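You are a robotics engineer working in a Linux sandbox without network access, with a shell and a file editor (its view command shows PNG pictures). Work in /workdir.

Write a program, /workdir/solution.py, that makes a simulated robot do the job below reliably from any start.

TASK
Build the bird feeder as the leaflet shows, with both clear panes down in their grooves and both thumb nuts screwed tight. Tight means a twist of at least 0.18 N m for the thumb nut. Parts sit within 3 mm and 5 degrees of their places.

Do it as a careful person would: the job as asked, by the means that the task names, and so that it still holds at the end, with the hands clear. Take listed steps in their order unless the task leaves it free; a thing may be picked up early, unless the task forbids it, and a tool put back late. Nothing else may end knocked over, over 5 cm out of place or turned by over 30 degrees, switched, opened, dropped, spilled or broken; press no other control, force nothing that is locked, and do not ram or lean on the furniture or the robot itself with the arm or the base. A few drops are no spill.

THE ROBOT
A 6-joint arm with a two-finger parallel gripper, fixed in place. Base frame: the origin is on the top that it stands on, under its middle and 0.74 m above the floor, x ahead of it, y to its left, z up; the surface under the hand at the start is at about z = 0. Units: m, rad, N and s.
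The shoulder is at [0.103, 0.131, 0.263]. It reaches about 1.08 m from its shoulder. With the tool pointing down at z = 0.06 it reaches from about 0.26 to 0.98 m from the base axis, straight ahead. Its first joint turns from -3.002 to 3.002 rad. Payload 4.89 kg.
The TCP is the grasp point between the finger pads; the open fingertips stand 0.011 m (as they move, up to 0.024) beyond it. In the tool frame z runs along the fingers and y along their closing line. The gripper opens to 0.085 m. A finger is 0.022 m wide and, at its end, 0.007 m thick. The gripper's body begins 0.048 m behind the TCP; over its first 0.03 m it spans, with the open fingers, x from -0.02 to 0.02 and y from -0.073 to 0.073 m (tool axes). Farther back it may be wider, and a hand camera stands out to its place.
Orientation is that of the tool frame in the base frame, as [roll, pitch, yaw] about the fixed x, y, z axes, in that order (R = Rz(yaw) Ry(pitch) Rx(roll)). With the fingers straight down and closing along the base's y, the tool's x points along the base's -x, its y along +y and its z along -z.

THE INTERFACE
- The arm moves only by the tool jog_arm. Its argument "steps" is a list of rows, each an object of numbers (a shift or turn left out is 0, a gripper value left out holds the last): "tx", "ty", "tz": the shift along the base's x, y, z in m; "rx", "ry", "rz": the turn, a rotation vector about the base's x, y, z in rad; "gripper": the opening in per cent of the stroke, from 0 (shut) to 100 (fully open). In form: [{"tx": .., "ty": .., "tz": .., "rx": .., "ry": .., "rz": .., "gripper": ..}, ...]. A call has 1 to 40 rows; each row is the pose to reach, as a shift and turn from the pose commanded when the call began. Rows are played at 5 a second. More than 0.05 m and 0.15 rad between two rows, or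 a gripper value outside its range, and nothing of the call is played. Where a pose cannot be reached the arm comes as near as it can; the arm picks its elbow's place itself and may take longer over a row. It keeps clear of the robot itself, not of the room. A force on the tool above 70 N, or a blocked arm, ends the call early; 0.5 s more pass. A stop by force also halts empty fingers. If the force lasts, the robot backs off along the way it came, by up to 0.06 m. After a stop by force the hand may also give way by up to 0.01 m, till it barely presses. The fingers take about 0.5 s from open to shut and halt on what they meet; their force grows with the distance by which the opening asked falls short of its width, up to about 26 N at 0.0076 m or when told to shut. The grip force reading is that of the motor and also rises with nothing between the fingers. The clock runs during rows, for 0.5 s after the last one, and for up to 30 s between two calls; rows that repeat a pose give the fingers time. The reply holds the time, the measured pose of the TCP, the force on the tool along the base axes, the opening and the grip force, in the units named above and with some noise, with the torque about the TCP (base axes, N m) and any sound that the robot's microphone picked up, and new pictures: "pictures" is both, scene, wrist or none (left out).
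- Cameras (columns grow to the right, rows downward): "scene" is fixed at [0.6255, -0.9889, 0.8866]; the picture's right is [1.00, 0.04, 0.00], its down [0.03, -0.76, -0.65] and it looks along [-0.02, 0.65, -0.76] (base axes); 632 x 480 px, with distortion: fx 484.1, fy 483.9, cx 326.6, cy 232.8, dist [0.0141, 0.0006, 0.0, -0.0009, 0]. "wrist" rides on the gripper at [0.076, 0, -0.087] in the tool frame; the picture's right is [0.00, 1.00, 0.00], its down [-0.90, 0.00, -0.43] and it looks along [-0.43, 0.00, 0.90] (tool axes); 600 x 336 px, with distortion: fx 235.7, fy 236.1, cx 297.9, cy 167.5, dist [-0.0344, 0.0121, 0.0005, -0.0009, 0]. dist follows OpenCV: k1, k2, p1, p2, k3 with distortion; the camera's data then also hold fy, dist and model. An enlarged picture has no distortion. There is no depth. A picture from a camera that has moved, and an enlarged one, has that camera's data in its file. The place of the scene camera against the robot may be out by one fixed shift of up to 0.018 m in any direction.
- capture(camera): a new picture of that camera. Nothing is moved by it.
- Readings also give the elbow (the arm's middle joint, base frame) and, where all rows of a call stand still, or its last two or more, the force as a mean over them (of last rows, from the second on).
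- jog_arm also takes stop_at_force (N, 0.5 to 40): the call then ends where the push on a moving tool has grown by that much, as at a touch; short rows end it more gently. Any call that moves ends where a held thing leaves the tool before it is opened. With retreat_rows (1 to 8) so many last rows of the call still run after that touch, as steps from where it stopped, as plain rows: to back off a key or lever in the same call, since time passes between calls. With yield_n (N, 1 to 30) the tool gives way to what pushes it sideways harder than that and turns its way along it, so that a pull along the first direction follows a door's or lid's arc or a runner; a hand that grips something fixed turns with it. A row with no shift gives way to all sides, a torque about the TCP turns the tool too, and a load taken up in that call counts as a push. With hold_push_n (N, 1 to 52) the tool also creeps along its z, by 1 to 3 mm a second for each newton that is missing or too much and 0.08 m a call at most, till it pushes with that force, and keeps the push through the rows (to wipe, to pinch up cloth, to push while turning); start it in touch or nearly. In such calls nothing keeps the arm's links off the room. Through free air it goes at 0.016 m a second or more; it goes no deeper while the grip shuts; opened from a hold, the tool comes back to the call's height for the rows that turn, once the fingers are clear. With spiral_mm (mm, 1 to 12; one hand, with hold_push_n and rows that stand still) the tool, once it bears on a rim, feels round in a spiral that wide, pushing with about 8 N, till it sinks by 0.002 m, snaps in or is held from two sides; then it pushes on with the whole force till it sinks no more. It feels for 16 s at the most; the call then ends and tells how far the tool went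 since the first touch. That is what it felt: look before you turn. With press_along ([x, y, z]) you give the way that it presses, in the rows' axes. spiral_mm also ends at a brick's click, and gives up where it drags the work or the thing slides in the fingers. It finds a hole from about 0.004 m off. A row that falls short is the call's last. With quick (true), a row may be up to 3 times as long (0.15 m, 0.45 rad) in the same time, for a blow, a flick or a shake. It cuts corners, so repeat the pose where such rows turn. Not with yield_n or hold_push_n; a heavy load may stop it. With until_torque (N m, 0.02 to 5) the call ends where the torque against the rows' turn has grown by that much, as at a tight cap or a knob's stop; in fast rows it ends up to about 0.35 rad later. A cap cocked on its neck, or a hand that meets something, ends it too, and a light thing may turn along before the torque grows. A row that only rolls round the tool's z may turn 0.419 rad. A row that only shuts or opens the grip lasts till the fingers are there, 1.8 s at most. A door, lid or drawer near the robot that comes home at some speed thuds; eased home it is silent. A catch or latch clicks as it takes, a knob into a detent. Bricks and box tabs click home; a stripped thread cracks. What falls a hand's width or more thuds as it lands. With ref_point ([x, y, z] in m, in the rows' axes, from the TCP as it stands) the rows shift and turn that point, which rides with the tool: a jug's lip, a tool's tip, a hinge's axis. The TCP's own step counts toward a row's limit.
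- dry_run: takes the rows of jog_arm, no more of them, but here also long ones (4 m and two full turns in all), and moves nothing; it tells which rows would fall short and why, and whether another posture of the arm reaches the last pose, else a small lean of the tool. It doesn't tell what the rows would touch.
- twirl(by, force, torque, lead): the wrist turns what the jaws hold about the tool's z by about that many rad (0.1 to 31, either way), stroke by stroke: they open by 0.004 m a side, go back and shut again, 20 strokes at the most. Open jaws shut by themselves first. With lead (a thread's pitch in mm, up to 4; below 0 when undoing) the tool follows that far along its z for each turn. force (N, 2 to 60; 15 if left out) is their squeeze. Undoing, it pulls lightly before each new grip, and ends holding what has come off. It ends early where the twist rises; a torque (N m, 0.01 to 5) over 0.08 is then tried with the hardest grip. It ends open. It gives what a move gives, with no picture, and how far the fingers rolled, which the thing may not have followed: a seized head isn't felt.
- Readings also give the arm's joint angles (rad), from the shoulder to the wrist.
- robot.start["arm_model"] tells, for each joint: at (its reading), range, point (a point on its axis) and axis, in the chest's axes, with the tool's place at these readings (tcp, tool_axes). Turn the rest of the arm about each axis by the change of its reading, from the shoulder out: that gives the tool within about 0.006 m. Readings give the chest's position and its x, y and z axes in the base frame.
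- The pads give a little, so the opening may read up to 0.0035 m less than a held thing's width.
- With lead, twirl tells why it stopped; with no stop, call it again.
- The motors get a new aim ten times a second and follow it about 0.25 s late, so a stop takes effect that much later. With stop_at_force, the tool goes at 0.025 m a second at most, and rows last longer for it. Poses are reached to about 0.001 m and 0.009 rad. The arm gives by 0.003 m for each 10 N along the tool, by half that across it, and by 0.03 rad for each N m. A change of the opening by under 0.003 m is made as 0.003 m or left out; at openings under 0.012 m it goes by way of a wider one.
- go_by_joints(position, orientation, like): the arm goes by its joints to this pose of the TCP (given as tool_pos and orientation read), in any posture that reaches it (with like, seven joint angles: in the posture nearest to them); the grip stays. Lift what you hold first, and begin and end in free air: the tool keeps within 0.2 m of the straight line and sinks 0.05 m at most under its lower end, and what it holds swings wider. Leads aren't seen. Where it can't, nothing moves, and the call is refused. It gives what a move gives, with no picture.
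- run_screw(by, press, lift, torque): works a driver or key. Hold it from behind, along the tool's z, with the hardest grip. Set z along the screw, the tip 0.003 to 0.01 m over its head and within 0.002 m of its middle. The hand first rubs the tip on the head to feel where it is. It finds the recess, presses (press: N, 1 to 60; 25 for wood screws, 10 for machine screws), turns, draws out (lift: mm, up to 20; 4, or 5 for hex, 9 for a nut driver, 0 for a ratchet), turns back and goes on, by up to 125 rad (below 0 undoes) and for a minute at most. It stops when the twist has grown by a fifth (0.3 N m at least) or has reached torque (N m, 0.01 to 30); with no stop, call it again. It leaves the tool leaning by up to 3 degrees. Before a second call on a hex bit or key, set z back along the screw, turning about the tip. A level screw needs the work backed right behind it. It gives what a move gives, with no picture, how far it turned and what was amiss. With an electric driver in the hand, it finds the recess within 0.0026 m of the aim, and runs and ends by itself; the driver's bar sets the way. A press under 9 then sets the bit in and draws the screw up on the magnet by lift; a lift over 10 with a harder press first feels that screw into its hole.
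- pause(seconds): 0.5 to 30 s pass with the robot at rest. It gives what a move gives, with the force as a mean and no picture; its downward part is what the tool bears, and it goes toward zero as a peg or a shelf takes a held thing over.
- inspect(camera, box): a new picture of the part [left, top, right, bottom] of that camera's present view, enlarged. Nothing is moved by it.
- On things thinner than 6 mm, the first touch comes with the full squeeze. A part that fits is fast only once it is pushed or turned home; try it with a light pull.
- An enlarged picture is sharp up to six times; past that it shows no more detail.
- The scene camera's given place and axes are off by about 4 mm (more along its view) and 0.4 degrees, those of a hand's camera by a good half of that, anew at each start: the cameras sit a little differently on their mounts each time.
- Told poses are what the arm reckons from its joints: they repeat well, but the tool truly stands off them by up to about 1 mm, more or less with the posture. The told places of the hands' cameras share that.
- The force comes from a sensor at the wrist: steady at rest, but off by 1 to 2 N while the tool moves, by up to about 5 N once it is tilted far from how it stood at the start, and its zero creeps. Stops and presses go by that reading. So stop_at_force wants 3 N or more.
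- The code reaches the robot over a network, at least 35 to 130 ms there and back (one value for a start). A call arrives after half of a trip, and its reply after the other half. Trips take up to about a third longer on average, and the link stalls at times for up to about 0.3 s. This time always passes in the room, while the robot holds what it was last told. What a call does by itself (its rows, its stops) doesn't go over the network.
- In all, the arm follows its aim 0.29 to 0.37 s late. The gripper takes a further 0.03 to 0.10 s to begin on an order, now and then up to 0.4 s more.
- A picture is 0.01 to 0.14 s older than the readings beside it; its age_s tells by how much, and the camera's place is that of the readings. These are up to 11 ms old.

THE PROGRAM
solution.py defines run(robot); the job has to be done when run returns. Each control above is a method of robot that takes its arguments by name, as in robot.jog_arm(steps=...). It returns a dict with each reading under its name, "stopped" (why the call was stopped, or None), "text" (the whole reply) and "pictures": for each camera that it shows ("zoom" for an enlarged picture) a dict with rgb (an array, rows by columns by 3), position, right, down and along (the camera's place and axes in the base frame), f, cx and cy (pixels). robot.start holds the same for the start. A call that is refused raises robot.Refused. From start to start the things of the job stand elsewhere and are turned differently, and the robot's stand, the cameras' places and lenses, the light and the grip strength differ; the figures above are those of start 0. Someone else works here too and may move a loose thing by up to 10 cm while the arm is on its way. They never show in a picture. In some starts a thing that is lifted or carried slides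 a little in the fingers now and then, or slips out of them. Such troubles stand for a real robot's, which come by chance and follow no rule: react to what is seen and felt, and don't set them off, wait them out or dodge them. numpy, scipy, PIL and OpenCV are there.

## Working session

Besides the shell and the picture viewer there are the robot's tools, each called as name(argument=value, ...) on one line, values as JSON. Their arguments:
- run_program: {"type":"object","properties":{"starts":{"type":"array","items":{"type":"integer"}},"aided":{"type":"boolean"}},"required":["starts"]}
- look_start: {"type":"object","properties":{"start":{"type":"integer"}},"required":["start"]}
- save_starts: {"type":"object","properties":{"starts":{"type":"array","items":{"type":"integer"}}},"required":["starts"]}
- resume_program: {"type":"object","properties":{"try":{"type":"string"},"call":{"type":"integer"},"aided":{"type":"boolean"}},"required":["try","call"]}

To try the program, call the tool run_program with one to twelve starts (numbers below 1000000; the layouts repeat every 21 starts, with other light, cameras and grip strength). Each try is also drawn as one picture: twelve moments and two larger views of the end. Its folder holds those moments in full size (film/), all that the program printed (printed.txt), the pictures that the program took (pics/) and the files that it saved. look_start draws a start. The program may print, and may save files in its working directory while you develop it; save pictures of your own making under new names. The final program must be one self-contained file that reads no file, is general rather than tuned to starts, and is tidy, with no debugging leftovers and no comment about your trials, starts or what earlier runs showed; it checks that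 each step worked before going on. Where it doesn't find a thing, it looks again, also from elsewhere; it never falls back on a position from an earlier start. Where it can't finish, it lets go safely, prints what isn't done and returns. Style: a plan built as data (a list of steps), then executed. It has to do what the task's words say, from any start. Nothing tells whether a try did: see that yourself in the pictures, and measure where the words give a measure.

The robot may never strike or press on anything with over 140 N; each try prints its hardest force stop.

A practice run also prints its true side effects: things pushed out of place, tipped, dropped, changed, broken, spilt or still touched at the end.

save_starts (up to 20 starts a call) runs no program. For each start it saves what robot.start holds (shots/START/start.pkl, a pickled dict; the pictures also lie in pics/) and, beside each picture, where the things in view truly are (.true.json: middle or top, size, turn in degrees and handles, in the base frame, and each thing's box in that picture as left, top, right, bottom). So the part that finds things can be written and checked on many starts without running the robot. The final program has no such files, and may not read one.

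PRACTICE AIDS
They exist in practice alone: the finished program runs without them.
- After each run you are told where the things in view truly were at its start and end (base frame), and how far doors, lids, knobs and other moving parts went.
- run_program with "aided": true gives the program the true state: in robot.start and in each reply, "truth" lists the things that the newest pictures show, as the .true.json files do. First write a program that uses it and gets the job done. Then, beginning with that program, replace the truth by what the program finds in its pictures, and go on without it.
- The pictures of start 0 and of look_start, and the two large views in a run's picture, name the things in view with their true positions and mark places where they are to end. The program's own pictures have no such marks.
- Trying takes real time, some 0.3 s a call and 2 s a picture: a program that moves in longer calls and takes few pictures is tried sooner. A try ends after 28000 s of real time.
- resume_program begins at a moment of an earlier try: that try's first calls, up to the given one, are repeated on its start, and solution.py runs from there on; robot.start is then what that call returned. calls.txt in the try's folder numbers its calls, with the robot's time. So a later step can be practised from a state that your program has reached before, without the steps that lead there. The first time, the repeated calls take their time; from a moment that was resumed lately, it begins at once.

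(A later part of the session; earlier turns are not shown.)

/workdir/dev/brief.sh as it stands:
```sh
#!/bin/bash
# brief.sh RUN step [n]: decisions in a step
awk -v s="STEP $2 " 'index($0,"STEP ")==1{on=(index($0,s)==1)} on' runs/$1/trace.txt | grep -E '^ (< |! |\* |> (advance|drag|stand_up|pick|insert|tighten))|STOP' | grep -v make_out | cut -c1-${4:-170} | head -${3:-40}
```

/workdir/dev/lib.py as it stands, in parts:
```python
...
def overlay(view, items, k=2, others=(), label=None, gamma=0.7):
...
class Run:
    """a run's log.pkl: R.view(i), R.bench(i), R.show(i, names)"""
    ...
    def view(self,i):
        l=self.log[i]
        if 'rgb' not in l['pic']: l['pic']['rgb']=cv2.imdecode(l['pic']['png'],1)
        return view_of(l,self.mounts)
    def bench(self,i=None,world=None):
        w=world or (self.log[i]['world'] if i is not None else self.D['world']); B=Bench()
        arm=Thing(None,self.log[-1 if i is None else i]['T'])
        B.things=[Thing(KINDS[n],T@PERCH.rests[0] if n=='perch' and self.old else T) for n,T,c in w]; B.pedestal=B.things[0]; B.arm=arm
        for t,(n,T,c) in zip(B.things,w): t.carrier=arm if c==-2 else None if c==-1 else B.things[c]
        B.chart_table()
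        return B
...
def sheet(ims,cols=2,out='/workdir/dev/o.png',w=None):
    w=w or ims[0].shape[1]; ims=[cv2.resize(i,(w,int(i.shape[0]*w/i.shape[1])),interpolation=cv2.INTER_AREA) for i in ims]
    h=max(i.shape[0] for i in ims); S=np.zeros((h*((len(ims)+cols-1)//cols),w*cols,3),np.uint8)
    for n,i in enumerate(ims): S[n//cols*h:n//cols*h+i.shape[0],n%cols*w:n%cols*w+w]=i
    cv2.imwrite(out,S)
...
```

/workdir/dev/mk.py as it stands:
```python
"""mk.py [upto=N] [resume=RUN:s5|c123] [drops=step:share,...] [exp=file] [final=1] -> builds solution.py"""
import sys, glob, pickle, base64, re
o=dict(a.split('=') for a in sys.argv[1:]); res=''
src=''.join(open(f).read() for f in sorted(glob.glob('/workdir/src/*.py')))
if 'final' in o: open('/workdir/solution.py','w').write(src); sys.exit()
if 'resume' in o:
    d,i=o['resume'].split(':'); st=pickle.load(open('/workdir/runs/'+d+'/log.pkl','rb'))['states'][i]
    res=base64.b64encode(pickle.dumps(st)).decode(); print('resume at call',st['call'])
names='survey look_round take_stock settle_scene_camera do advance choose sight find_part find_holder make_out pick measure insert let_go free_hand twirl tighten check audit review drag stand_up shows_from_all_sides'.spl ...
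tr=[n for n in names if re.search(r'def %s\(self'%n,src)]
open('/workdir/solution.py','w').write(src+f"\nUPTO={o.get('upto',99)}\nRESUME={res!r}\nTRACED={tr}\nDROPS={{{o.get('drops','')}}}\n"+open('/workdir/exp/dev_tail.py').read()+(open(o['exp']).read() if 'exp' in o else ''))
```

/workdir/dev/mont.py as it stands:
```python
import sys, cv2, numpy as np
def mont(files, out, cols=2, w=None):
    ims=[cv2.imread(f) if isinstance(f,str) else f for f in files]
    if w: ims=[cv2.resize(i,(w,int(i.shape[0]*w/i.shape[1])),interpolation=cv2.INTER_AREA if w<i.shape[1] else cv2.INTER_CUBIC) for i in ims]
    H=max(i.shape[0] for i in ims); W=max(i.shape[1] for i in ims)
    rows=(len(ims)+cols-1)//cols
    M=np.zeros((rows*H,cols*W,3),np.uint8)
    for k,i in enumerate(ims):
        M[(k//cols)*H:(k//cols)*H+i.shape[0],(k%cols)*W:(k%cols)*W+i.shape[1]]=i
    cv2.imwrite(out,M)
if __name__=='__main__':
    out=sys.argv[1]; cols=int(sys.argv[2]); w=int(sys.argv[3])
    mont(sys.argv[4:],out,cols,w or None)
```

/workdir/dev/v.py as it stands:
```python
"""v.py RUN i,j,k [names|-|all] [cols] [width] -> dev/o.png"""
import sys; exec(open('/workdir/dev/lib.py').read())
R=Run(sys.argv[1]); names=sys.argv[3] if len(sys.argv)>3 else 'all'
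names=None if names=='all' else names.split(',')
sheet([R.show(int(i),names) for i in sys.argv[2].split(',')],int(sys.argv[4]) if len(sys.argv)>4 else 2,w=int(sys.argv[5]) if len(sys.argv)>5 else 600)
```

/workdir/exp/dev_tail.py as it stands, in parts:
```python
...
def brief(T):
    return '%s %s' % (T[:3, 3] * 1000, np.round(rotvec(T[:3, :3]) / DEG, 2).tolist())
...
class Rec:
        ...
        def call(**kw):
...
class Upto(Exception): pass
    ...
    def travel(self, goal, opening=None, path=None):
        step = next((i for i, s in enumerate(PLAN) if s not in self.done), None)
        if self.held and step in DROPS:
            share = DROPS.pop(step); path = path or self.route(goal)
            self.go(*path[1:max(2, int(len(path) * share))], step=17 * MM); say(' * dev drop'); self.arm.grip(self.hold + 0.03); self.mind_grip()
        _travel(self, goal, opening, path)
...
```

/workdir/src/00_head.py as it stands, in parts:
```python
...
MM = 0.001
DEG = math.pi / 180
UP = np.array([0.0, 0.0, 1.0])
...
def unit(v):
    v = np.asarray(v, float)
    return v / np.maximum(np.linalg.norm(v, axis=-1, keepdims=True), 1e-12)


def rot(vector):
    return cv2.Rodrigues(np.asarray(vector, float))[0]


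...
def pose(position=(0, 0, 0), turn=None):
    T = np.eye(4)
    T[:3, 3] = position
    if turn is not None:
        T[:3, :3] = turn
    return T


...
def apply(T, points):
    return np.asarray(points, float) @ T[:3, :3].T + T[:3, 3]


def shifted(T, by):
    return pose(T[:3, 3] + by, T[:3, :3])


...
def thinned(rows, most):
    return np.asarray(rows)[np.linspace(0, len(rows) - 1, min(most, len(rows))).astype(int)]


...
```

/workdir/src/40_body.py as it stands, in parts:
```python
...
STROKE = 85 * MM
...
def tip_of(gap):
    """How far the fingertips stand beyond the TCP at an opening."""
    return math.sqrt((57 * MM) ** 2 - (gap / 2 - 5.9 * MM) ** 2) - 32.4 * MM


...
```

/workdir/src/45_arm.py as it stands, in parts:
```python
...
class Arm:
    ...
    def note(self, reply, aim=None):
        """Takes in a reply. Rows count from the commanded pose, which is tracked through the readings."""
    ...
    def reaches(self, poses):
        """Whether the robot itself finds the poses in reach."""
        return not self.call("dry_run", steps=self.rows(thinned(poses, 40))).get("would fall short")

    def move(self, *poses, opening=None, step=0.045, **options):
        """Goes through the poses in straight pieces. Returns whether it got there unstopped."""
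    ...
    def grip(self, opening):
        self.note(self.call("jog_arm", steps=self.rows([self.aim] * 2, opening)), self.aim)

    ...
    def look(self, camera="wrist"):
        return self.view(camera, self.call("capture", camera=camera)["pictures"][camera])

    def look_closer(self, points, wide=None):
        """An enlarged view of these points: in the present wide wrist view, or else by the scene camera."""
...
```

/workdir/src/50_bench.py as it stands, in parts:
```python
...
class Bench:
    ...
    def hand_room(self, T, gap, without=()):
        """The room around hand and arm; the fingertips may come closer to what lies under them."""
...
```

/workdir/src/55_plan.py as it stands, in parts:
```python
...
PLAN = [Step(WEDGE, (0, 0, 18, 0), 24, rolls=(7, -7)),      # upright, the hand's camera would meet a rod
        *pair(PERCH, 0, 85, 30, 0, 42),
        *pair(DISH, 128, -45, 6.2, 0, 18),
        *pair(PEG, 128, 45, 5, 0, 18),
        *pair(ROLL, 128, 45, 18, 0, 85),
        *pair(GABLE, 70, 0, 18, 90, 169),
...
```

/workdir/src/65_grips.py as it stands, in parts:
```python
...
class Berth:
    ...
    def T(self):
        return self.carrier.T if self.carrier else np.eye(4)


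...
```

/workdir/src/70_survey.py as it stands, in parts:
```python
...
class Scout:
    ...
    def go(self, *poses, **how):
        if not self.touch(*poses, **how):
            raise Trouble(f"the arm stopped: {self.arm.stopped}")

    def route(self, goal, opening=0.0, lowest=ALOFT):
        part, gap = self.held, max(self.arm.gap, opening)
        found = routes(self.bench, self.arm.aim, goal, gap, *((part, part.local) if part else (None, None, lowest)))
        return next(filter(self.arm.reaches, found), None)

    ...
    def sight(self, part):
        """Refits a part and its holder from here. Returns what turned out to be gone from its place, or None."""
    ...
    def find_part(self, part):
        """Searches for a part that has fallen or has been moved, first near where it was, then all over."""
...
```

```bash
cd /workdir; cat dev/lib.py; python3 - <<'E'
import re
# last zoom pics of find_part in each failure
for r,step in (('63',0),('66',9),('67',11),('69',9),('71',9),('72',9),('73',9)):
    t=open(f'runs/029_start{r}/trace.txt').read().split(f'STEP {step} ')[1]
    i=t.index(' < found'); print(r, re.findall(r'pic (\d+) wrist zoom',t[:i])[-3:], t[i:i+80].split('\n')[0])
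E
```

```text
import sys, pickle, glob, json, time, os
sys.path.insert(0,'/workdir/dev')
from mont import mont

for _f in sorted(glob.glob('/workdir/src/*.py')):
    exec(compile(open(_f).read(),_f,'exec'))
np.set_printoptions(precision=2,suppress=True,linewidth=170)
def overlay(view, items, k=2, others=(), label=None, gamma=0.7):
    im=cv2.resize(view.rgb[:,:,::-1],None,fx=k,fy=k,interpolation=cv2.INTER_CUBIC)
    im=(255*(im/255.)**gamma).astype(np.uint8)
    for shape,T in items:
        P,_=outline(shape.edges,T,view.eye); s=view.sees(P,np.concatenate([shape.solids_at(T),np.reshape(others,(-1,FACES,4))]))
        for u,v in view.project(P[s])[0]:
            cv2.circle(im,(int(((u+.5)*k-.5)*8),int(((v+.5)*k-.5)*8)),8 if k>1.2 else 4,(255,255,0),-1,cv2.LINE_AA,3)
    if label: cv2.putText(im,label,(5,18),0,0.55,(0,255,255),1)
    return im
def shapefit(build, par, T, views, freedom, mount=None, reaches=(3,3,2,2,1.5,1,1,.8,.6,.6), others=(), sig=2.0, fixed=()):
    par=dict(par); names=[n for n in par if n not in fixed]
    for reach in reaches:
        reach*=MM; S=build(**par); Ss=[build(**{**par,n:par[n]+1e-5}) for n in names]; rows=[]
        for v in views:
            P,D=outline(S.edges,T,v.eye); s=v.sees(P,np.concatenate([S.solids_at(T),np.reshape(others,(-1,FACES,4))]))
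            if not s.any(): continue
            o,w,m,sc=v.edge_offsets(P[s],D[s],reach)
            mv=[sg*p@F[:3,:3] for sg,F in ((1,T),(-1,v.camera)) for p in (m,np.cross(P[s]-F[:3,3],m))]
            sh=[np.sum((outline(x.edges,T,v.eye)[0][s]-P[s])*m,1)/1e-5 if len(x.edges)==len(P) else 0*o for x in Ss]
            rows.append(np.column_stack([o,w,0.08*MM+0.4/sc,*mv,*sh]))
        R=np.vstack(rows); sp=np.maximum(np.concatenate([freedom,[3*MM]*3+[.3*DEG]*3 if mount else np.zeros(6),[sig]*len(names)]),1e-9)
        o,w,nz,J=R[:,0],R[:,1],R[:,2],R[:,3:]*sp; c=np.zeros(len(sp))
        for _ in range(5):
            t=w/(1+((o-J@c)/(nz+reach/4))**2)**2/(3*nz)**2
            c=np.linalg.solve(J.T*t@J+np.eye(len(sp)),J.T@(t*o))
        res=o-J@c; c*=sp; T=twisted(T,c[:6])
        if mount: mount.twist=mount.twist+c[6:12]
        for n,d in zip(names,c[12:]): par[n]+=d
    inl=(abs(res)<2.5*nz)&(w>.08)
    print({k:round(float(v),2) for k,v in par.items()},'pos',T[:3,3]*1000,'yaw %.2f'%(yaw_of(T)/DEG),'tilt %.2f match %.3f rms %.3f'%(tilt_of(T)/DEG,inl.mean(),res[inl].std()*1000))
    return par,T
def mounts_of(log):
    w=[l for l in log if l['cam']=='wrist'][0]; c=[l for l in log if l['cam']=='scene'][0]
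    return {'wrist':Mount(inverse(w['T'])@told_place(w['pic'])),'scene':Mount(told_place(c['pic']))}
def view_of(l, mounts):
    sc=hand_shape(round(l['gap']*1000)).solids_at(l['T'])
    return View(l['pic'],mounts['wrist'],l['T'],sc[:5]) if l['cam']=='wrist' else View(l['pic'],mounts['scene'],np.eye(4),np.concatenate([sc,Posture(l['T']).solids()]))
def views_of(log, tags, mounts, zoom=None):
    return [view_of(l,mounts) for l in log if l['tag'].startswith(tags) and (zoom is None or l['zoom']==zoom)]
def true_floor(D):
    t=D['truth'][0] if isinstance(D['truth'],list) else D['truth']['things'][0]
    return flat(*t['centre'][:2],0,t['yaw']*DEG)
def load_world(s):
    W=pickle.load(open(f'/workdir/dev/world{s}.pkl','rb')); B=Bench()
    K={k.name:k for k in (FLOOR,LEAFLET,ROOF,STAND,PEG_BLOCK,PERCH_RACK,DISH,ROLL,WEDGE,NUT,WASHER)}
    for n,T in W['things']:
        if n in K: B.add(K[n],T)
    return B
KINDS = {k.name: k for k in list(globals().values()) if isinstance(k, Kind)}
class Run:
    """a run's log.pkl: R.view(i), R.bench(i), R.show(i, names)"""
    def __init__(self, name):
        self.D=pickle.load(open(f'/workdir/runs/{name}/log.pkl','rb')); self.log=self.D['log']; self.old=name<'018'
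        self.mounts={k:Mount(t) for k,(t,w) in self.D['mounts'].items()}
        for k,(t,w) in self.D['mounts'].items(): self.mounts[k].twist=w
    def view(self,i):
        l=self.log[i]
        if 'rgb' not in l['pic']: l['pic']['rgb']=cv2.imdecode(l['pic']['png'],1)
        return view_of(l,self.mounts)
    def bench(self,i=None,world=None):
        w=world or (self.log[i]['world'] if i is not None else self.D['world']); B=Bench()
        arm=Thing(None,self.log[-1 if i is None else i]['T'])
        B.things=[Thing(KINDS[n],T@PERCH.rests[0] if n=='perch' and self.old else T) for n,T,c in w]; B.pedestal=B.things[0]; B.arm=arm
        for t,(n,T,c) in zip(B.things,w): t.carrier=arm if c==-2 else None if c==-1 else B.things[c]
        B.chart_table()
        return B
    def show(self,i,names=None,k=1,at=None):
        B=self.bench(i if at is None else at)
        B.arm.local=self.log[i]['T']
        return overlay(self.view(i),[(t.kind.shape,t.T) for t in B.things[1:] if names is None or t.kind.name in names],k,B.solids(),'%d %s #%d'%(i,self.log[i]['tag'],self.log[i]['call']))
def sheet(ims,cols=2,out='/workdir/dev/o.png',w=None):
    w=w or ims[0].shape[1]; ims=[cv2.resize(i,(w,int(i.shape[0]*w/i.shape[1])),interpolation=cv2.INTER_AREA) for i in ims]
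    h=max(i.shape[0] for i in ims); S=np.zeros((h*((len(ims)+cols-1)//cols),w*cols,3),np.uint8)
    for n,i in enumerate(ims): S[n//cols*h:n//cols*h+i.shape[0],n%cols*w:n%cols*w+w]=i
    cv2.imwrite(out,S)
def find(R,tag,name=None,zoom=None,cam=None):
    out=[]
    for i,l in enumerate(R.log):
        held=[n for n,T,c in l['world'] if c==-2]
        if l['tag']==tag and (name is None or name in held) and zoom in (None,l['zoom']) and cam in (None,l['cam']): out.append(i)
    return out
def at_call(R,call): return [i for i,l in enumerate(R.log) if l['call']==call][0]
exec(open('/workdir/dev/top.py').read())
63 ['17', '19', '21']  < found [ 394.4 -372.1   21.3] [84.67, 130.81, 41.25] 
66 ['165', '167', '169']  < found [385.3 -77.3 115.7] [173.83, -45.01, 0.88] gable stand
67 ['163', '165', '167']  < found [474.2 -89.6  30.9] [-66.9, -101.71, 119.53] 
69 ['140', '142', '144']  < found [ 513.  -284.7   52.6] [-90.12, -12.09, 13.39] 
71 ['223', '225', '227']  < found [429.1 -98.2  17.9] [50.99, 85.11, 74.63] 
72 ['156', '158', '160']  < found [ 599.8 -199.5    8.8] [28.58, 79.9, 120.56] 
73 ['135', '137', '139']  < found [ 396.6 -292.     9. ] [-57.43, -85.16, 85.16] 
```

```bash
cd /workdir; python3 - <<'E'
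exec(open('/workdir/dev/lib.py').read())
ims=[]
for r,ii in (('63',(17,21)),('66',(165,169)),('67',(163,167)),('69',(140,144)),('71',(223,227)),('72',(156,160))):
    R=Run('029_start'+r)
    for i in ii: ims.append(overlay(R.view(i),[],1,label=f'{r} {i}'))
sheet(ims,4,w=400)
E
```

```text
(no output)
```

View /workdir/dev/o.png

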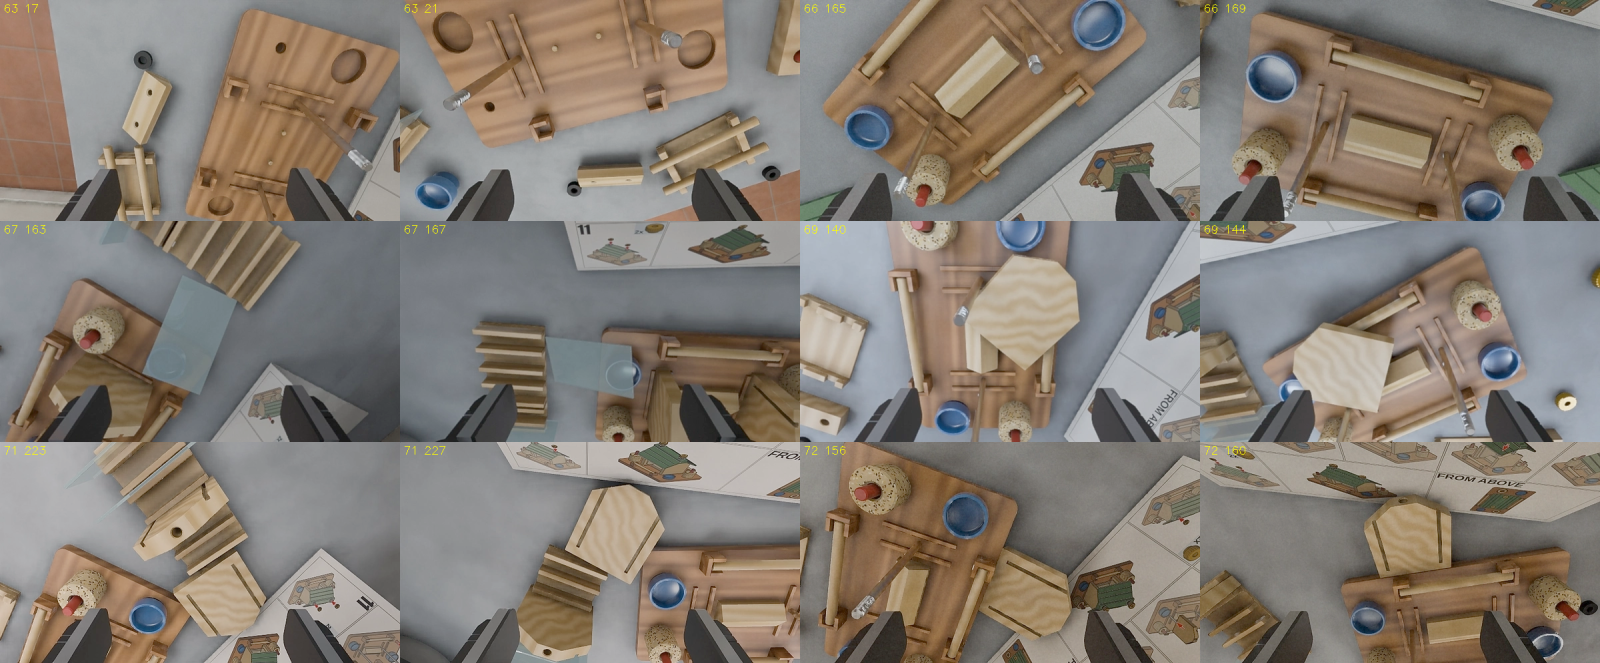

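```bash
cd /workdir; awk 'index($0,"STEP ")==1{on=(index($0,"STEP 9 ")==1)} on' runs/029_start73/trace.txt | awk '/> stand_up/{n++} n>=1&&n<=2' | grep -E "jog_arm|^ [<>!]" | grep -v make_out | cut -c1-200 | head -30; dev/brief.sh 029_start73 9 60 | grep -E "found|advance" | head -20; cat src/40_body.py | head -50
```

```text
 > stand_up gable 
 > drag gable 
   #357 jog_arm n=18  d=[-256.5  -85.3 -182.3] t=565 at [ 345.8 -312.9  112.4] F=[-0.2  0.   0. ] tq=[-0.01, 0.0, 0.0] gap=0.0 g=33 
 > sight gable 
   #361 jog_arm n=8  d=[ -0.   0. -62.] t=568 at [ 345.9 -312.8   49.9] F=[ 0.1 -0.1 -0.1] tq=[0.01, 0.02, -0.01] gap=0.0 g=33 
   #362 jog_arm n=21 stop_a=4 d=[ -0.   0. -30.] t=570 at [ 345.6 -312.8   41.7] F=[0.1 0.4 1. ] tq=[0.05, 0.07, -0.01] gap=0.0 g=32 STOP stopped in row 8 (touch)
   #363 jog_arm n=2  d=[ 0.   0.  -3.5] t=572 at [ 345.7 -313.    41.7] F=[-0.6  1.6  8.4] tq=[0.07, 0.1, -0.03] gap=0.0 g=32 
   #364 jog_arm n=22 stop_a=15 d=[-80.   0.   0.] t=577 at [ 267.8 -314.    41.9] F=[ 4.9 -0.5 10.5] tq=[0.05, 0.02, -0.02] gap=0.0 g=32 
   #365 jog_arm n=6  d=[ 0.  0. 50.] t=578 at [ 265.9 -312.7   88.5] F=[ 0.   0.  -0.5] tq=[-0.02, 0.0, -0.01] gap=0.0 g=34 
 > advance gable gable c365
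 > choose gable gable 
 > stand_up gable 
   #368 jog_arm n=19  d=[-35.4 -42.4 -17.8] t=585 at [ 230.4 -354.8   70.5] F=[ 0.7 -0.9  0.5] tq=[0.07, 0.14, 0.07] gap=85.3 g=0 
 > sight gable 
   #372 jog_arm n=14 stop_a=6 d=[  1.   -0.1 -49.9] t=589 at [ 231.2 -355.1   20.7] F=[ 0.6 -0.3  1.1] tq=[-0.03, 0.18, 0.06] gap=85.3 g=0 
   #373 jog_arm n=2  d=[0. 0. 0.] t=591 at [ 230.3 -356.7   26.1] F=[-2.3 -0.7 19.4] tq=[0.06, 0.23, 0.08] gap=0.0 g=34 
   #374 jog_arm n=2  d=[0. 0. 0.] t=593 at [ 230.2 -356.4   26. ] F=[ 0.7 -0.5  0.7] tq=[0.03, 0.15, 0.08] gap=84.7 g=0 
   #375 jog_arm n=8  d=[ 0.  0. 50.] t=595 at [ 231.2 -354.8   70.7] F=[ 0.8 -0.8  0.8] tq=[0.05, 0.18, 0.08] gap=84.7 g=0 
 > advance gable gable c375
 > find_part gable 
   #377 jog_arm n=17  d=[ -0.2  97.9 159.8] t=600 at [ 231.3 -257.2  230.2] F=[ 0.3 -0.1 -0.6] tq=[0.0, 0.05, -0.01] gap=84.7 g=0 
   #381 jog_arm n=21  d=[   6.1 -115.1    0.1] t=605 at [ 237.5 -372.5  230.8] F=[ 0.2  0.1 -0.5] tq=[-0.02, 0.05, 0.0] gap=84.7 g=0 
   #385 jog_arm n=24  d=[ 65.5  38.3 -20.6] t=611 at [ 303.  -334.4  210.1] F=[ 0.   0.  -0.4] tq=[-0.03, 0.01, -0.01] gap=84.7 g=0 
   #386 jog_arm n=14  d=[31.1 24.6 20.5] t=614 at [ 334.  -309.4  230.2] F=[ 0.4 -0.1 -0.5] tq=[0.0, 0.08, -0.01] gap=84.7 g=0 
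 < found [ 329.6 -279.9    9. ] [-60.52, -81.45, 81.45] 
 > audit  
   #391 jog_arm n=24  d=[118.6  -9.2 -10. ] t=630 at [ 452.8 -318.5  220.7] F=[ 0.   0.1 -0.5] tq=[-0.03, 0.03, 0.0] gap=84.7 g=0 
   #392 jog_arm n=11  d=[49.   4.9 74. ] t=633 at [ 501.3 -313.6  294.3] F=[ 0.1 -0.2  0.1] tq=[0.02, 0.03, 0.0] gap=84.7 g=0 
   #396 jog_arm n=25  d=[ 90.4  75.6 -22.9] t=639 at [ 591.7 -238.1  271.5] F=[ 0.6  0.4 -0.4] tq=[-0.08, 0.1, -0.01] gap=84.7 g=0 
   #397 jog_arm n=5  d=[10.5 11.2 23. ] t=641 at [ 602.4 -226.8  294.9] F=[ 0.   0.  -0.2] tq=[-0.01, 0.01, 0.0] gap=84.7 g=0 
 > advance gable gable c317
 ! advance: the gable left the fingers
 > advance gable gable c330
 < found [ 396.6 -292.     9. ] [-57.43, -85.16, 85.16] 
 > advance gable gable c354
 > advance gable gable c365
 > advance gable gable c375
 < found [ 329.6 -279.9    9. ] [-60.52, -81.45, 81.45] 
 > advance gable gable c399
 > advance gable gable c409
 < found [ 344.8 -270.7    9. ] [-66.2, -73.88, 73.88] 
 > advance gable gable c433
 > advance gable gable c443
 < found [ 358.1 -265.8    9. ] [-72.06, -64.77, 64.77] 
 > advance gable gable c467
 > advance gable gable c478
 > advance gable gable c488
 < found [ 332.8 -291.3    9. ] [-69.47, -68.99, 68.99] 
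 > advance gable gable c512
 > advance gable gable c522


# ---------------------------------------------------------------- the robot's body

STROKE = 85 * MM
PIVOT = np.array([0.06, 0.0, 0.263])            # where the first two joint axes cross
UPPER_ARM, FOREARM, SIDESTEP, WRIST, HAND = 0.425, 0.392, 0.134, 0.1, 0.242
PEDESTAL = Kind("robot's stand", Shape().cylinder((0, 0), 128, 0, 20).box((-135, 152), (-222, 137), (68, 102))
                .cylinder((60, 0), 80, 102, 330))


def tip_of(gap):
    """How far the fingertips stand beyond the TCP at an opening."""
    return math.sqrt((57 * MM) ** 2 - (gap / 2 - 5.9 * MM) ** 2) - 32.4 * MM


def fingertips(gap):
    """Points on the ends of the fingers, a little back from the faces of the pads."""
    return np.array([(x * MM, k * (gap / 2 + y * MM), tip_of(gap)) for x in (-11, 0, 11) for y in (2, 7.5)
                     for k in (1, -1)])


@cache
def hand_shape(gap_mm):
    """The gripper with its camera in the tool frame. The first five solids are those that the camera sees."""
    half, tip = gap_mm / 2, tip_of(gap_mm * MM) / MM
    s = Shape()
    for k in (1, -1):
        finger = [(half, tip - 38), (half + 12.5, tip - 38), (half + 12.5, tip - 19), (half + 7.5, tip), (half, tip)]
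        links = [(12, -85), (66 + half / 6, -85), (66 + half / 6, -60), (half + 34, tip - 46), (half + 14, tip - 34),
                 (half + 2, tip - 38)]
        for corners, width in ((finger, 11), (links, 19.5)):
            s.prism([(k * y, z) for y, z in corners][::k], -width, width, ALONG_X)
    s.prism([(-38, -84), (38, -84), (38, -68), (19, -48), (-19, -48), (-38, -68)], -20, 20, ALONG_X)
    s.box((-54, -30), (-18, 18), (-120, -84)).cylinder((0, 0), 38, -200, -84)
    s.prism([(73, -116), (96, -105), (85, -83), (62, -94)], -14, 14, ALONG_Y)
    return s.prism([(37, -127), (68, -112), (68, -103), (37, -117)], -6, 6, ALONG_Y)


@cache
def link_shape(length_mm, radius_mm):
    return Shape().cylinder((0, 0), radius_mm, -radius_mm, length_mm + radius_mm)


class Posture:
    """How the arm stands with the tool at T. It is false where the arm can't stand so."""

    def __init__(self, T):
        self.T, self.wrist = T, T[:3, 3] - HAND * T[:3, 2]
        radius = max(math.hypot(*(self.wrist - PIVOT)[:2]), SIDESTEP)
```

```bash
cd /workdir; cat > exp/x_skew.py <<'E'

def experiment(b):
    arm = b.arm
    part = b.parts[PLAN[9]]
    def tool_at(side, flip, L, lean=0.0, depth=5):
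        down = np.array([0, -np.sign(part.T[2, 1]), 0])
        footward = np.array([0.462 * side, 0, -0.887])
        along, upper = (down * math.cos(a) + footward * math.sin(a) for a in (lean, lean + math.pi / 2))
        corner = np.array([-50 * side, 0, 154.4]) * MM + footward * L * MM / 2 / math.tan(27.6 * DEG) + down * depth * MM
        return part.T @ pose(corner - 11 * MM * upper - tip_of(0.08) * along, np.column_stack([flip * upper, np.cross(along, flip * upper), along]))
    for closing in ((0,), (81, 78, 75, 72), (79,)):
        for side, flip in product((1, -1), (1, -1)):
            T0 = tool_at(side, flip, 76); over = shifted(T0, UP * 0.05)
            path = b.bench.hand_room(T0, STROKE, (part,)) > 1 * MM and b.route(over, STROKE)
            if path and arm.reaches([*path[::2], T0]): break
        else:
            print('no way'); return
        b.travel(over, STROKE, path); b.sight(part)
        arm.move(tool_at(side, flip, 76), step=4 * MM, stop_at_force=6)
        arm.move(tool_at(side, flip, 87), step=2 * MM, stop_at_force=6)
        arm.look(); gaps = []
        for c in closing:
            arm.grip(c * MM); gaps.append((round(arm.gap / MM, 1), arm.force.round(1).tolist()))
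            if arm.gap < 0.07: break
        arm.look()
        if arm.gap > 0.07:
            arm.move(shifted(arm.aim, UP * 0.02), step=2 * MM); gaps.append(('up', round(arm.gap / MM, 1), arm.force.round(1).tolist())); arm.look(); arm.look_closer(part.skin)
            arm.note(arm.call('pause', seconds=3)); gaps.append(('wait', round(arm.gap / MM, 1)))
            arm.move(shifted(arm.aim, -UP * 0.018), step=2 * MM)
        print(closing, side, flip, gaps)
        arm.grip(STROKE); b.go(shifted(arm.aim, UP * 0.05)); b.find_part(part)
E
python3 dev/mk.py resume=029_start73:c365 exp=exp/x_skew.py
```

```text
resume at call 365
```

resume_program(try="029_start73", call=365, aided=true)

```text
start 73: the program ran to its end; ended at 724 s after 94 calls; force stops 1, the hardest at 70 N; side effects: none; picture: runs/030_start73/film.png
truly, at the start (base frame, m): feeder floor middle [0.552, -0.271, 0.085], turned -47.0 degrees; gable middle [0.351, -0.098, 0.061], turned -127.0 degrees; hopper pane middle [0.298, -0.169, 0.044], turned -37.0 degrees; perch middle [0.389, -0.431, 0.02], turned -57.0 degrees; suet peg middle [0.477, -0.56, 0.045], turned -52.0 degrees; suet roll middle [0.667, -0.546, 0.023], turned -82.0 degrees; water dish middle [0.331, 0.079, 0.017], turned -149.0 degrees; sealing washer middle [0.78, -0.692, 0.005], turned 106.0 degrees; gable middle [0.385, -0.052, 0.061], turned -127.0 degrees; hopper pane middle [0.322, -0.137, 0.044], turned -37.0 degrees; perch middle [0.426, -0.407, 0.02], turned -57.0 degrees; suet peg middle [0.514, -0.53, 0.045], turned -52.0 degrees; suet roll middle [0.568, -0.624, 0.023], turned -158.0 degrees; water dish middle [0.184, -0.187, 0.017], turned -7.0 degrees; sealing washer middle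 [0.714, -0.648, 0.005], turned 19.0 degrees; seed wedge middle [0.285, -0.273, 0.013], turned -36.0 degrees
truly, at the end (base frame, m): feeder floor middle [0.552, -0.271, 0.085], turned -47.0 degrees; gable middle [0.301, -0.267, 0.009], turned -168.0 degrees; hopper pane middle [0.297, -0.168, 0.044], turned -37.0 degrees; perch middle [0.49, -0.328, 0.036], turned -47.0 degrees; suet peg middle [0.432, -0.207, 0.046], turned -30.0 degrees; suet roll middle [0.672, -0.334, 0.041], turned -74.0 degrees; water dish middle [0.497, -0.146, 0.023], turned 171.0 degrees; sealing washer middle [0.78, -0.692, 0.005], turned 106.0 degrees; gable middle [0.386, -0.051, 0.061], turned -127.0 degrees; hopper pane middle [0.321, -0.137, 0.044], turned -37.0 degrees; perch middle [0.614, -0.213, 0.036], turned -47.0 degrees; suet peg middle [0.671, -0.334, 0.046], turned 78.0 degrees; suet roll middle [0.432, -0.207, 0.041], turned -146.0 degrees; water dish middle [0.605, -0.395, 0.023], turned -22.0 degrees; sealing washer middle [0.714, -0.648, 0.005], turned 19.0 degrees; seed wedge middle [0.551, -0.271, 0.031], turned 133.0 degrees
(0,) 1 1 [(0.0, [0.0, -0.8, 0.1])]
(81, 78, 75, 72) 1 1 [(81.6, [-0.2, -0.8, 0.0]), (77.9, [-0.1, 0.1, -0.1]), (75.5, [-0.1, 0.0, 0.0]), (72.4, [0.1, 0.1, -0.1]), ('up', 72.4, [-0.1, -0.2, -0.6]), ('wait', 72.4)]
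(79,) 1 1 [(79.2, [-0.2, -0.1, 0.0]), ('up', 79.2, [0.3, -0.2, -0.5]), ('wait', 79.2)]
left [9, 10, 11, 12, 13, 14, 15, 16, 17] t=724
```

```bash
cd /workdir; grep -E "pic|jog_arm|pause" runs/030_start73/trace.txt | grep -B1 -A12 "stop_a=6" | grep -E "pic|g=" | cut -c1-170 | head -48
```

```text
   #371 pic 2 scene 
   #372 jog_arm n=14 stop_a=6 d=[  1.    0.5 -50. ] t=588 at [ 235.3 -350.6   17.6] F=[ 0.1 -0.3 -0.1] tq=[0.02, 0.04, 0.01] gap=85.3 g=0 
   #373 jog_arm n=7 stop_a=6 d=[6.6 8.2 0. ] t=590 at [ 241.9 -341.7   17.8] F=[ 0.1 -0.5  0.1] tq=[0.04, 0.04, -0.01] gap=85.3 g=0 
   #374 pic 3 wrist 
   #375 jog_arm n=2  d=[0. 0. 0.] t=592 at [ 241.8 -342.    24. ] F=[ 0.  -0.8  0.1] tq=[0.07, 0.01, -0.02] gap=0.0 g=34 STOP stops so far: 1, the hardest at 70 N | stopp
   #376 pic 4 wrist 
   #377 jog_arm n=2  d=[0. 0. 0.] t=593 at [ 242.3 -342.6   23.3] F=[ 0.3  0.1 -0.2] tq=[-0.01, 0.08, 0.0] gap=85.3 g=0 stops so far: 1, the hardest at 70 N
   #378 jog_arm n=3  d=[ 0.  0. 50.] t=595 at [ 242.3 -342.1   73.3] F=[ 0.2 -0.2 -0.6] tq=[0.01, 0.04, -0.01] gap=85.3 g=0 stops so far: 1, the hardest at 70 N
   #380 jog_arm n=17  d=[-10.9  85.2 156.9] t=599 at [ 231.2 -257.3  229.9] F=[-0.2 -0.4 -0.8] tq=[0.03, 0.0, 0.0] gap=85.3 g=0 stops so far: 1, the hardest at 70 N
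   #381 pic 5 wrist 
   #382 pic 6 wrist zoom
   #384 jog_arm n=21  d=[   6.2 -114.9    0.2] t=604 at [ 238.1 -372.1  230.7] F=[ 0.3  0.2 -0.3] tq=[-0.03, 0.07, -0.01] gap=85.3 g=0 stops so far: 1, the hardest at 70 
   #385 pic 7 wrist 
   #386 pic 8 wrist zoom
   #388 jog_arm n=24  d=[ 65.3  38.3 -20.6] t=610 at [ 303.3 -333.9  210.2] F=[-0.4  0.1 -0.2] tq=[-0.04, -0.04, 0.0] gap=85.3 g=0 stops so far: 1, the hardest at 70 N
   #398 pic 14 scene 
   #399 jog_arm n=14 stop_a=6 d=[ -0.3  -0.1 -49.8] t=632 at [ 243.6 -312.7   17.5] F=[0.1 0.  0.4] tq=[-0.01, 0.03, 0.01] gap=85.3 g=0 stops so far: 1, the hardest at 70
   #400 jog_arm n=7 stop_a=6 d=[ 8.1  6.7 -0. ] t=634 at [ 251.8 -306.8   17.2] F=[-0.2 -0.4  0. ] tq=[0.01, 0.03, 0.01] gap=85.3 g=1 stops so far: 1, the hardest at 70 N
   #401 pic 15 wrist 
   #402 jog_arm n=2  d=[0. 0. 0.] t=635 at [ 251.8 -306.8   17.3] F=[-0.2 -0.8  0. ] tq=[0.06, 0.01, 0.01] gap=81.6 g=1 stops so far: 1, the hardest at 70 N
   #403 jog_arm n=2  d=[0. 0. 0.] t=636 at [ 251.7 -306.7   17.2] F=[-0.1  0.1 -0.1] tq=[-0.03, 0.0, 0.0] gap=77.9 g=0 stops so far: 1, the hardest at 70 N
   #404 jog_arm n=2  d=[0. 0. 0.] t=638 at [ 251.6 -306.7   17.6] F=[-0.1  0.   0. ] tq=[-0.01, 0.01, 0.01] gap=75.5 g=0 stops so far: 1, the hardest at 70 N
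   #405 jog_arm n=2  d=[0. 0. 0.] t=639 at [ 251.6 -306.7   17.6] F=[ 0.1  0.1 -0.1] tq=[-0.02, 0.03, 0.0] gap=72.4 g=0 stops so far: 1, the hardest at 70 N
   #406 pic 16 wrist 
   #407 jog_arm n=11  d=[ 0.  0. 20.] t=642 at [ 251.6 -306.5   37. ] F=[-0.1 -0.2 -0.6] tq=[0.02, -0.01, 0.0] gap=72.4 g=0 stops so far: 1, the hardest at 70 N
   #408 pic 17 wrist 
   #409 pic 18 scene zoom
   #410 pause n=0 second=3 d=[0 0 0] t=646 at [ 251.6 -306.5   37. ] F=[ 0.1  0.1 -0.2] tq=[-0.02, 0.02, 0.0] gap=72.4 g=0 stops so far: 1, the hardest at 70 N
   #411 jog_arm n=10  d=[  0.   0. -18.] t=649 at [ 251.6 -306.6   19.8] F=[ 0.1 -0.1  0.2] tq=[0.01, 0.02, 0.0] gap=72.4 g=0 stops so far: 1, the hardest at 70 N
   #412 jog_arm n=2  d=[0. 0. 0.] t=650 at [ 251.6 -306.6   19.8] F=[ 0.2  0.  -0.3] tq=[0.0, 0.03, 0.0] gap=85.3 g=0 stops so far: 1, the hardest at 70 N
   #433 pic 28 scene 
   #434 jog_arm n=14 stop_a=6 d=[ -0.1  -0.2 -49.7] t=688 at [ 255.6 -300.4   17.9] F=[ 0.2 -0.5  0. ] tq=[0.05, 0.04, 0.0] gap=85.3 g=0 stops so far: 1, the hardest at 7
   #435 jog_arm n=7 stop_a=6 d=[ 8.2  6.5 -0. ] t=690 at [ 263.7 -294.6   17.7] F=[-0.2 -0.1  0.1] tq=[-0.03, -0.01, 0.0] gap=85.3 g=0 stops so far: 1, the hardest at 70 
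   #436 pic 29 wrist 
   #437 jog_arm n=2  d=[0. 0. 0.] t=692 at [ 263.6 -294.7   17.7] F=[-0.2 -0.1  0. ] tq=[-0.01, -0.01, 0.0] gap=79.2 g=0 stops so far: 1, the hardest at 70 N
   #438 pic 30 wrist 
   #439 jog_arm n=11  d=[ 0.  0. 20.] t=695 at [ 263.5 -294.5   37.9] F=[ 0.3 -0.2 -0.5] tq=[0.02, 0.06, 0.0] gap=79.2 g=0 stops so far: 1, the hardest at 70 N
   #440 pic 31 wrist 
   #441 pic 32 scene zoom
   #442 pause n=0 second=3 d=[0 0 0] t=699 at [ 263.5 -294.6   37.9] F=[ 0.1 -0.1 -0.6] tq=[0.0, 0.03, 0.0] gap=79.2 g=0 stops so far: 1, the hardest at 70 N
   #443 jog_arm n=10  d=[  0.   0. -18.] t=701 at [ 263.5 -294.7   19.9] F=[-0.2 -0.3  0.1] tq=[0.03, -0.01, 0.01] gap=79.2 g=0 stops so far: 1, the hardest at 70 N
   #444 jog_arm n=2  d=[0. 0. 0.] t=703 at [ 263.5 -294.7   19.9] F=[-0.1 -0.5 -0.2] tq=[0.05, 0.0, 0.01] gap=85.3 g=0 stops so far: 1, the hardest at 70 N
   #445 jog_arm n=3  d=[ 0.  0. 50.] t=704 at [ 263.6 -293.7   69.6] F=[ 0.2 -0.1 -0.5] tq=[-0.01, 0.03, 0.0] gap=85.3 g=0 stops so far: 1, the hardest at 70 N
   #447 jog_arm n=20  d=[-11.5  73.8 160.7] t=709 at [ 252.3 -220.6  230.7] F=[-0.1 -0.4 -0.2] tq=[0.04, 0.01, -0.01] gap=85.3 g=0 stops so far: 1, the hardest at 70 N
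   #448 pic 33 wrist 
```

```bash
cd /workdir; python3 dev/v.py 030_start73 15,16,17,18 - 2 700
```

```text
(no output)
```

View /workdir/dev/o.png

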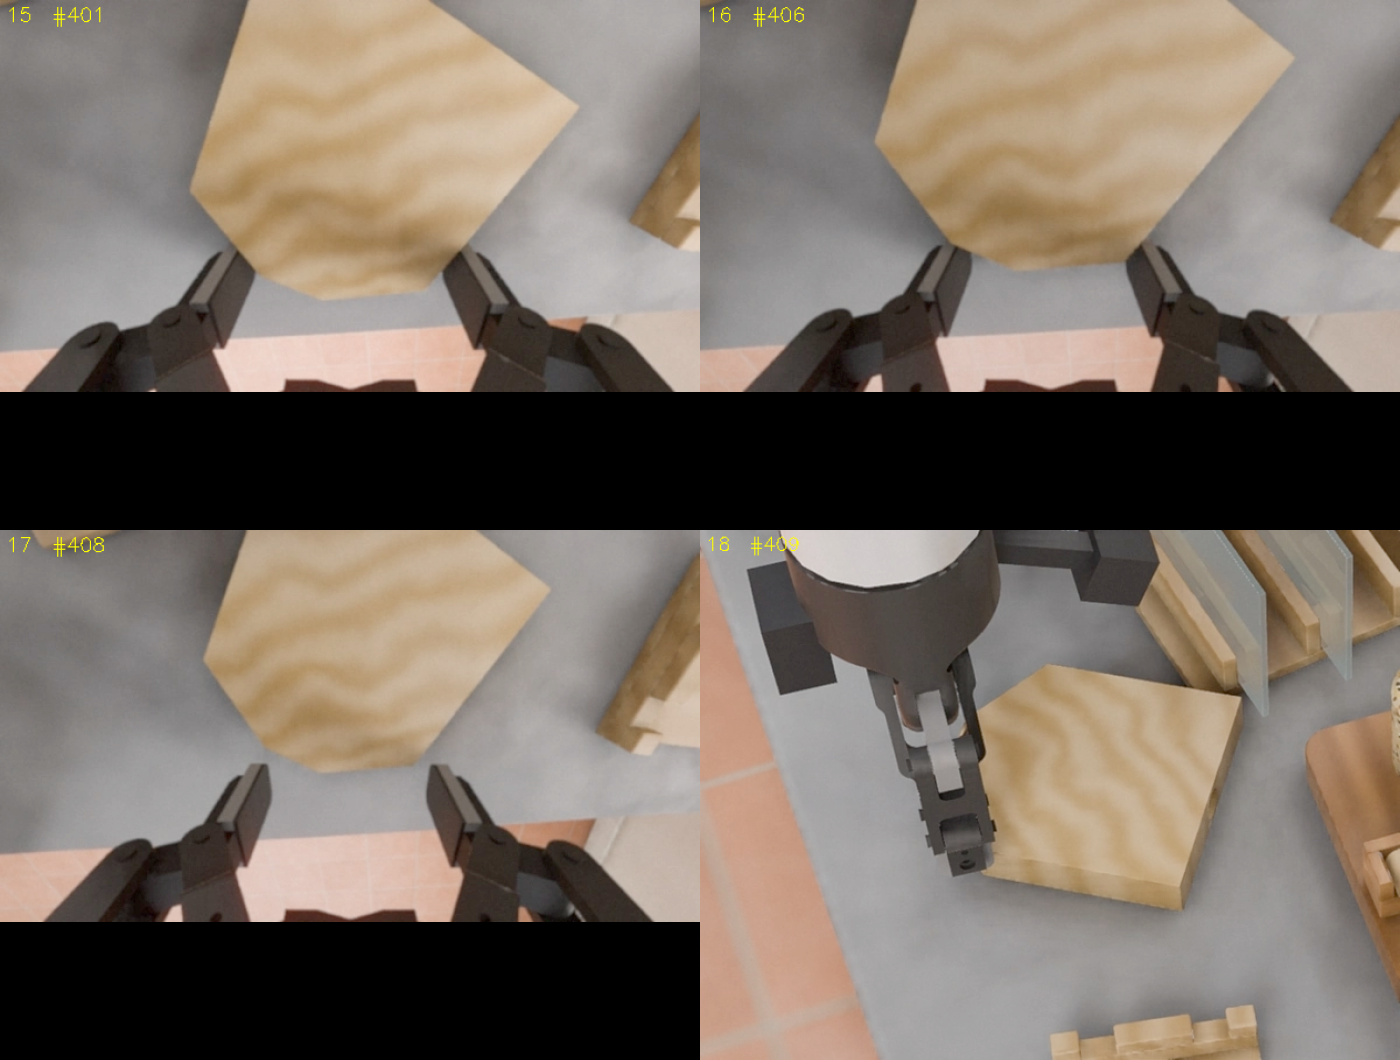

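```bash
cd /workdir; cat > exp/x_tip.py <<'E'

def experiment(b):
    arm = b.arm
    part = b.parts[PLAN[9]]
    def plan(side, flip, h=10):
        u = unit(part.T[:3, 0] * side * [1, 1, 0]); w = np.cross(UP, u)
        E = pose(apply(part.T, np.array([-50 * side, 0, 45]) * MM) * [1, 1, 0], np.column_stack([u, w, UP]))
        k = math.asin((18 - h) / 85)
        R = rot((0, k, 0)) @ np.column_stack([(0, flip, 0), (flip, 0, 0), (0, 0, -1)])
        H = pose(np.array([100, 0, h]) * MM - R @ (0, flip * STROKE / 2, tip_of(STROKE)), R)
        return E, H
    def arc(E, H, h=10, top=66):
        out = []
        for a in np.arange(3, 91, 3):
            turn, own = rot((0, -a * DEG, 0)), rot((0, -min(a, top) * DEG, 0))
            c = np.array([100, 0, h]) * MM
            out.append(E @ pose(turn @ c - (min(a, 24) * 0.5 * MM, 0, 0), own) @ pose(-c) @ H)
        return out
    for press, close in ((3, 81), ):
        for side, flip in product((1, -1), (1, -1)):
            E, H = plan(side, flip); over = shifted(E @ H, UP * 0.05)
            room = min(b.bench.hand_room(T, STROKE, (part,)) for T in [E @ H] + arc(E, H))
            path = room > 1 * MM and b.route(over, STROKE)
            print(side, flip, room)
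            if path and arm.reaches([*thinned(path, 10), *arc(E, H)]): break
        else:
            print('no way'); return
        b.travel(over, STROKE, path); b.sight(part)
        E, H = plan(side, flip); u = E[:3, 0]
        arm.move(shifted(E @ H, u * 5 * MM + UP * 3 * MM), step=5 * MM, stop_at_force=6)
        E = shifted(E, -u * 2 * MM)
        arm.move(shifted(E @ H, UP * 3 * MM), step=2 * MM, stop_at_force=6)
        arm.move(shifted(E @ H, -UP * 5 * MM), step=1 * MM, stop_at_force=4)
        E = shifted(E, UP * (arm.T[2, 3] - (E @ H)[2, 3] - press * MM))
        arm.move(E @ H); arm.look(); arm.grip(close * MM); arm.look()
        poses = arc(E, H)
        for i in range(0, 30, 5):
            arm.move(*poses[i:i + 5]); arm.look_closer(np.vstack([part.skin, part.skin + UP * 0.1])); print(3 * (i + 5), arm.force, round(arm.gap / MM, 1), arm.stopped)
        arm.move(shifted(arm.aim, UP * 6 * MM)); arm.move(shifted(arm.aim, -u * 40 * MM + UP * 20 * MM), step=5 * MM); arm.look_closer(np.vstack([part.skin, part.skin + UP * 0.1]))
        arm.move(shifted(arm.aim, UP * 0.1))
        b.find_part(part); print(brief(part.T))
E
python3 dev/mk.py resume=029_start73:c365 exp=exp/x_tip.py
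```

```text
resume at call 365
```

resume_program(try="029_start73", call=365, aided=true)

```text
start 73: the program ran to its end; ended at 633 s after 43 calls; force stops 0; side effects: none; picture: runs/031_start73/film.png
truly, at the start (base frame, m): feeder floor middle [0.552, -0.271, 0.085], turned -47.0 degrees; gable middle [0.351, -0.098, 0.061], turned -127.0 degrees; hopper pane middle [0.298, -0.169, 0.044], turned -37.0 degrees; perch middle [0.389, -0.431, 0.02], turned -57.0 degrees; suet peg middle [0.477, -0.56, 0.045], turned -52.0 degrees; suet roll middle [0.667, -0.546, 0.023], turned -82.0 degrees; water dish middle [0.331, 0.079, 0.017], turned -149.0 degrees; sealing washer middle [0.78, -0.692, 0.005], turned 106.0 degrees; gable middle [0.385, -0.052, 0.061], turned -127.0 degrees; hopper pane middle [0.322, -0.137, 0.044], turned -37.0 degrees; perch middle [0.426, -0.407, 0.02], turned -57.0 degrees; suet peg middle [0.514, -0.53, 0.045], turned -52.0 degrees; suet roll middle [0.568, -0.624, 0.023], turned -158.0 degrees; water dish middle [0.184, -0.187, 0.017], turned -7.0 degrees; sealing washer middle [0.714, -0.648, 0.005], turned 19.0 degrees; seed wedge middle [0.285, -0.273, 0.013], turned -36.0 degrees
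truly, at the end (base frame, m): feeder floor middle [0.552, -0.271, 0.085], turned -47.0 degrees; gable middle [0.272, -0.325, 0.009], turned -155.0 degrees; hopper pane middle [0.298, -0.169, 0.044], turned -37.0 degrees; perch middle [0.49, -0.328, 0.036], turned -47.0 degrees; suet peg middle [0.432, -0.207, 0.046], turned -30.0 degrees; suet roll middle [0.672, -0.334, 0.041], turned -74.0 degrees; water dish middle [0.497, -0.146, 0.023], turned 171.0 degrees; sealing washer middle [0.78, -0.692, 0.005], turned 106.0 degrees; gable middle [0.385, -0.052, 0.061], turned -127.0 degrees; hopper pane middle [0.322, -0.137, 0.044], turned -37.0 degrees; perch middle [0.614, -0.213, 0.036], turned -47.0 degrees; suet peg middle [0.671, -0.334, 0.046], turned 78.0 degrees; suet roll middle [0.432, -0.207, 0.041], turned -146.0 degrees; water dish middle [0.605, -0.395, 0.023], turned -22.0 degrees; sealing washer middle [0.714, -0.648, 0.005], turned 19.0 degrees; seed wedge middle [0.551, -0.271, 0.031], turned 133.0 degrees
1 1 0.010905103054220343
15 [-0.1  0.4  3.4] 81.6 stopped in row 5: the held thing left the tool; the commanded pose is now the measured one
30 [ 0.2 -0.7  1.9] 81.3 False
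45 [ 0.  -0.9 -0.1] 81.3 False
60 [ 0.2 -1.3 -0.2] 81.3 False
75 [ 0.5 -1.4  0.4] 81.3 False
90 [ 0.4 -1.6  0.3] 81.3 False
[ 323.1 -302.6    9. ] [-56.34, -86.41, 86.41]
left [9, 10, 11, 12, 13, 14, 15, 16, 17] t=633
```

```bash
cd /workdir; grep -E "pic|jog_arm|pause" runs/031_start73/trace.txt | cut -c1-190 | sed -n 4,20p; python3 dev/v.py 031_start73 3,4,5,6 - 2 600
```

```text
   #371 pic 2 scene 
   #372 jog_arm n=11 stop_a=6 d=[ -2.2   5.7 -47.1] t=587 at [ 271.3 -296.8   28.3] F=[0.2 0.2 0. ] tq=[-0.02, 0.03, 0.01] gap=85.3 g=0 
   #373 jog_arm n=5 stop_a=6 d=[ 2.8 -6.4 -0. ] t=589 at [ 273.9 -303.    28. ] F=[ 0.   0.6 -0.3] tq=[-0.05, 0.06, 0.0] gap=85.3 g=0 
   #374 jog_arm n=9 stop_a=4 d=[ 0.  0. -8.] t=591 at [ 273.8 -303.2   24.7] F=[0.  0.3 0.9] tq=[-0.05, 0.03, -0.01] gap=85.3 g=1 STOP stopped in row 7 (touch)
   #375 jog_arm n=2  d=[ 0.2  0.5 -3. ] t=592 at [ 274.5 -302.9   23.9] F=[-1.3 -0.6  3.9] tq=[-0.21, -0.05, -0.08] gap=85.7 g=1 
   #376 pic 3 wrist 
   #377 jog_arm n=2  d=[0. 0. 0.] t=594 at [ 274.3 -302.4   25.2] F=[ 0.2  2.3 10.1] tq=[-0.34, -0.08, 0.01] gap=80.2 g=7 
   #378 pic 4 wrist 
   #379 jog_arm n=6  d=[  6.4 -14.7  14.3] t=595 at [ 278.6 -312.7   31.9] F=[-0.1  0.4  3.4] tq=[-0.18, -0.03, -0.01] gap=81.6 g=1 STOP stopped in row 5: the held thing left the tool; the c
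   #380 pic 5 scene zoom
   #381 jog_arm n=7  d=[  8.4 -19.8  15.8] t=598 at [ 287.1 -331.7   47.9] F=[ 0.2 -0.7  1.9] tq=[0.04, 0.05, 0.0] gap=81.3 g=0 
   #382 pic 6 scene zoom
   #383 jog_arm n=6  d=[  5.8 -13.7   8.1] t=600 at [ 292.5 -345.8   55. ] F=[ 0.  -0.9 -0.1] tq=[0.11, 0.04, -0.04] gap=81.3 g=0 
   #384 pic 7 scene zoom
   #385 jog_arm n=6  d=[  6.6 -14.8   4.4] t=602 at [ 299.5 -361.    59.2] F=[ 0.2 -1.3 -0.2] tq=[0.11, 0.07, -0.06] gap=81.3 g=0 
   #386 pic 8 scene zoom
   #387 jog_arm n=6  d=[  8.8 -20.1   4.4] t=604 at [ 308.1 -380.2   63.7] F=[ 0.5 -1.4  0.4] tq=[0.02, 0.04, -0.01] gap=81.3 g=0 
```

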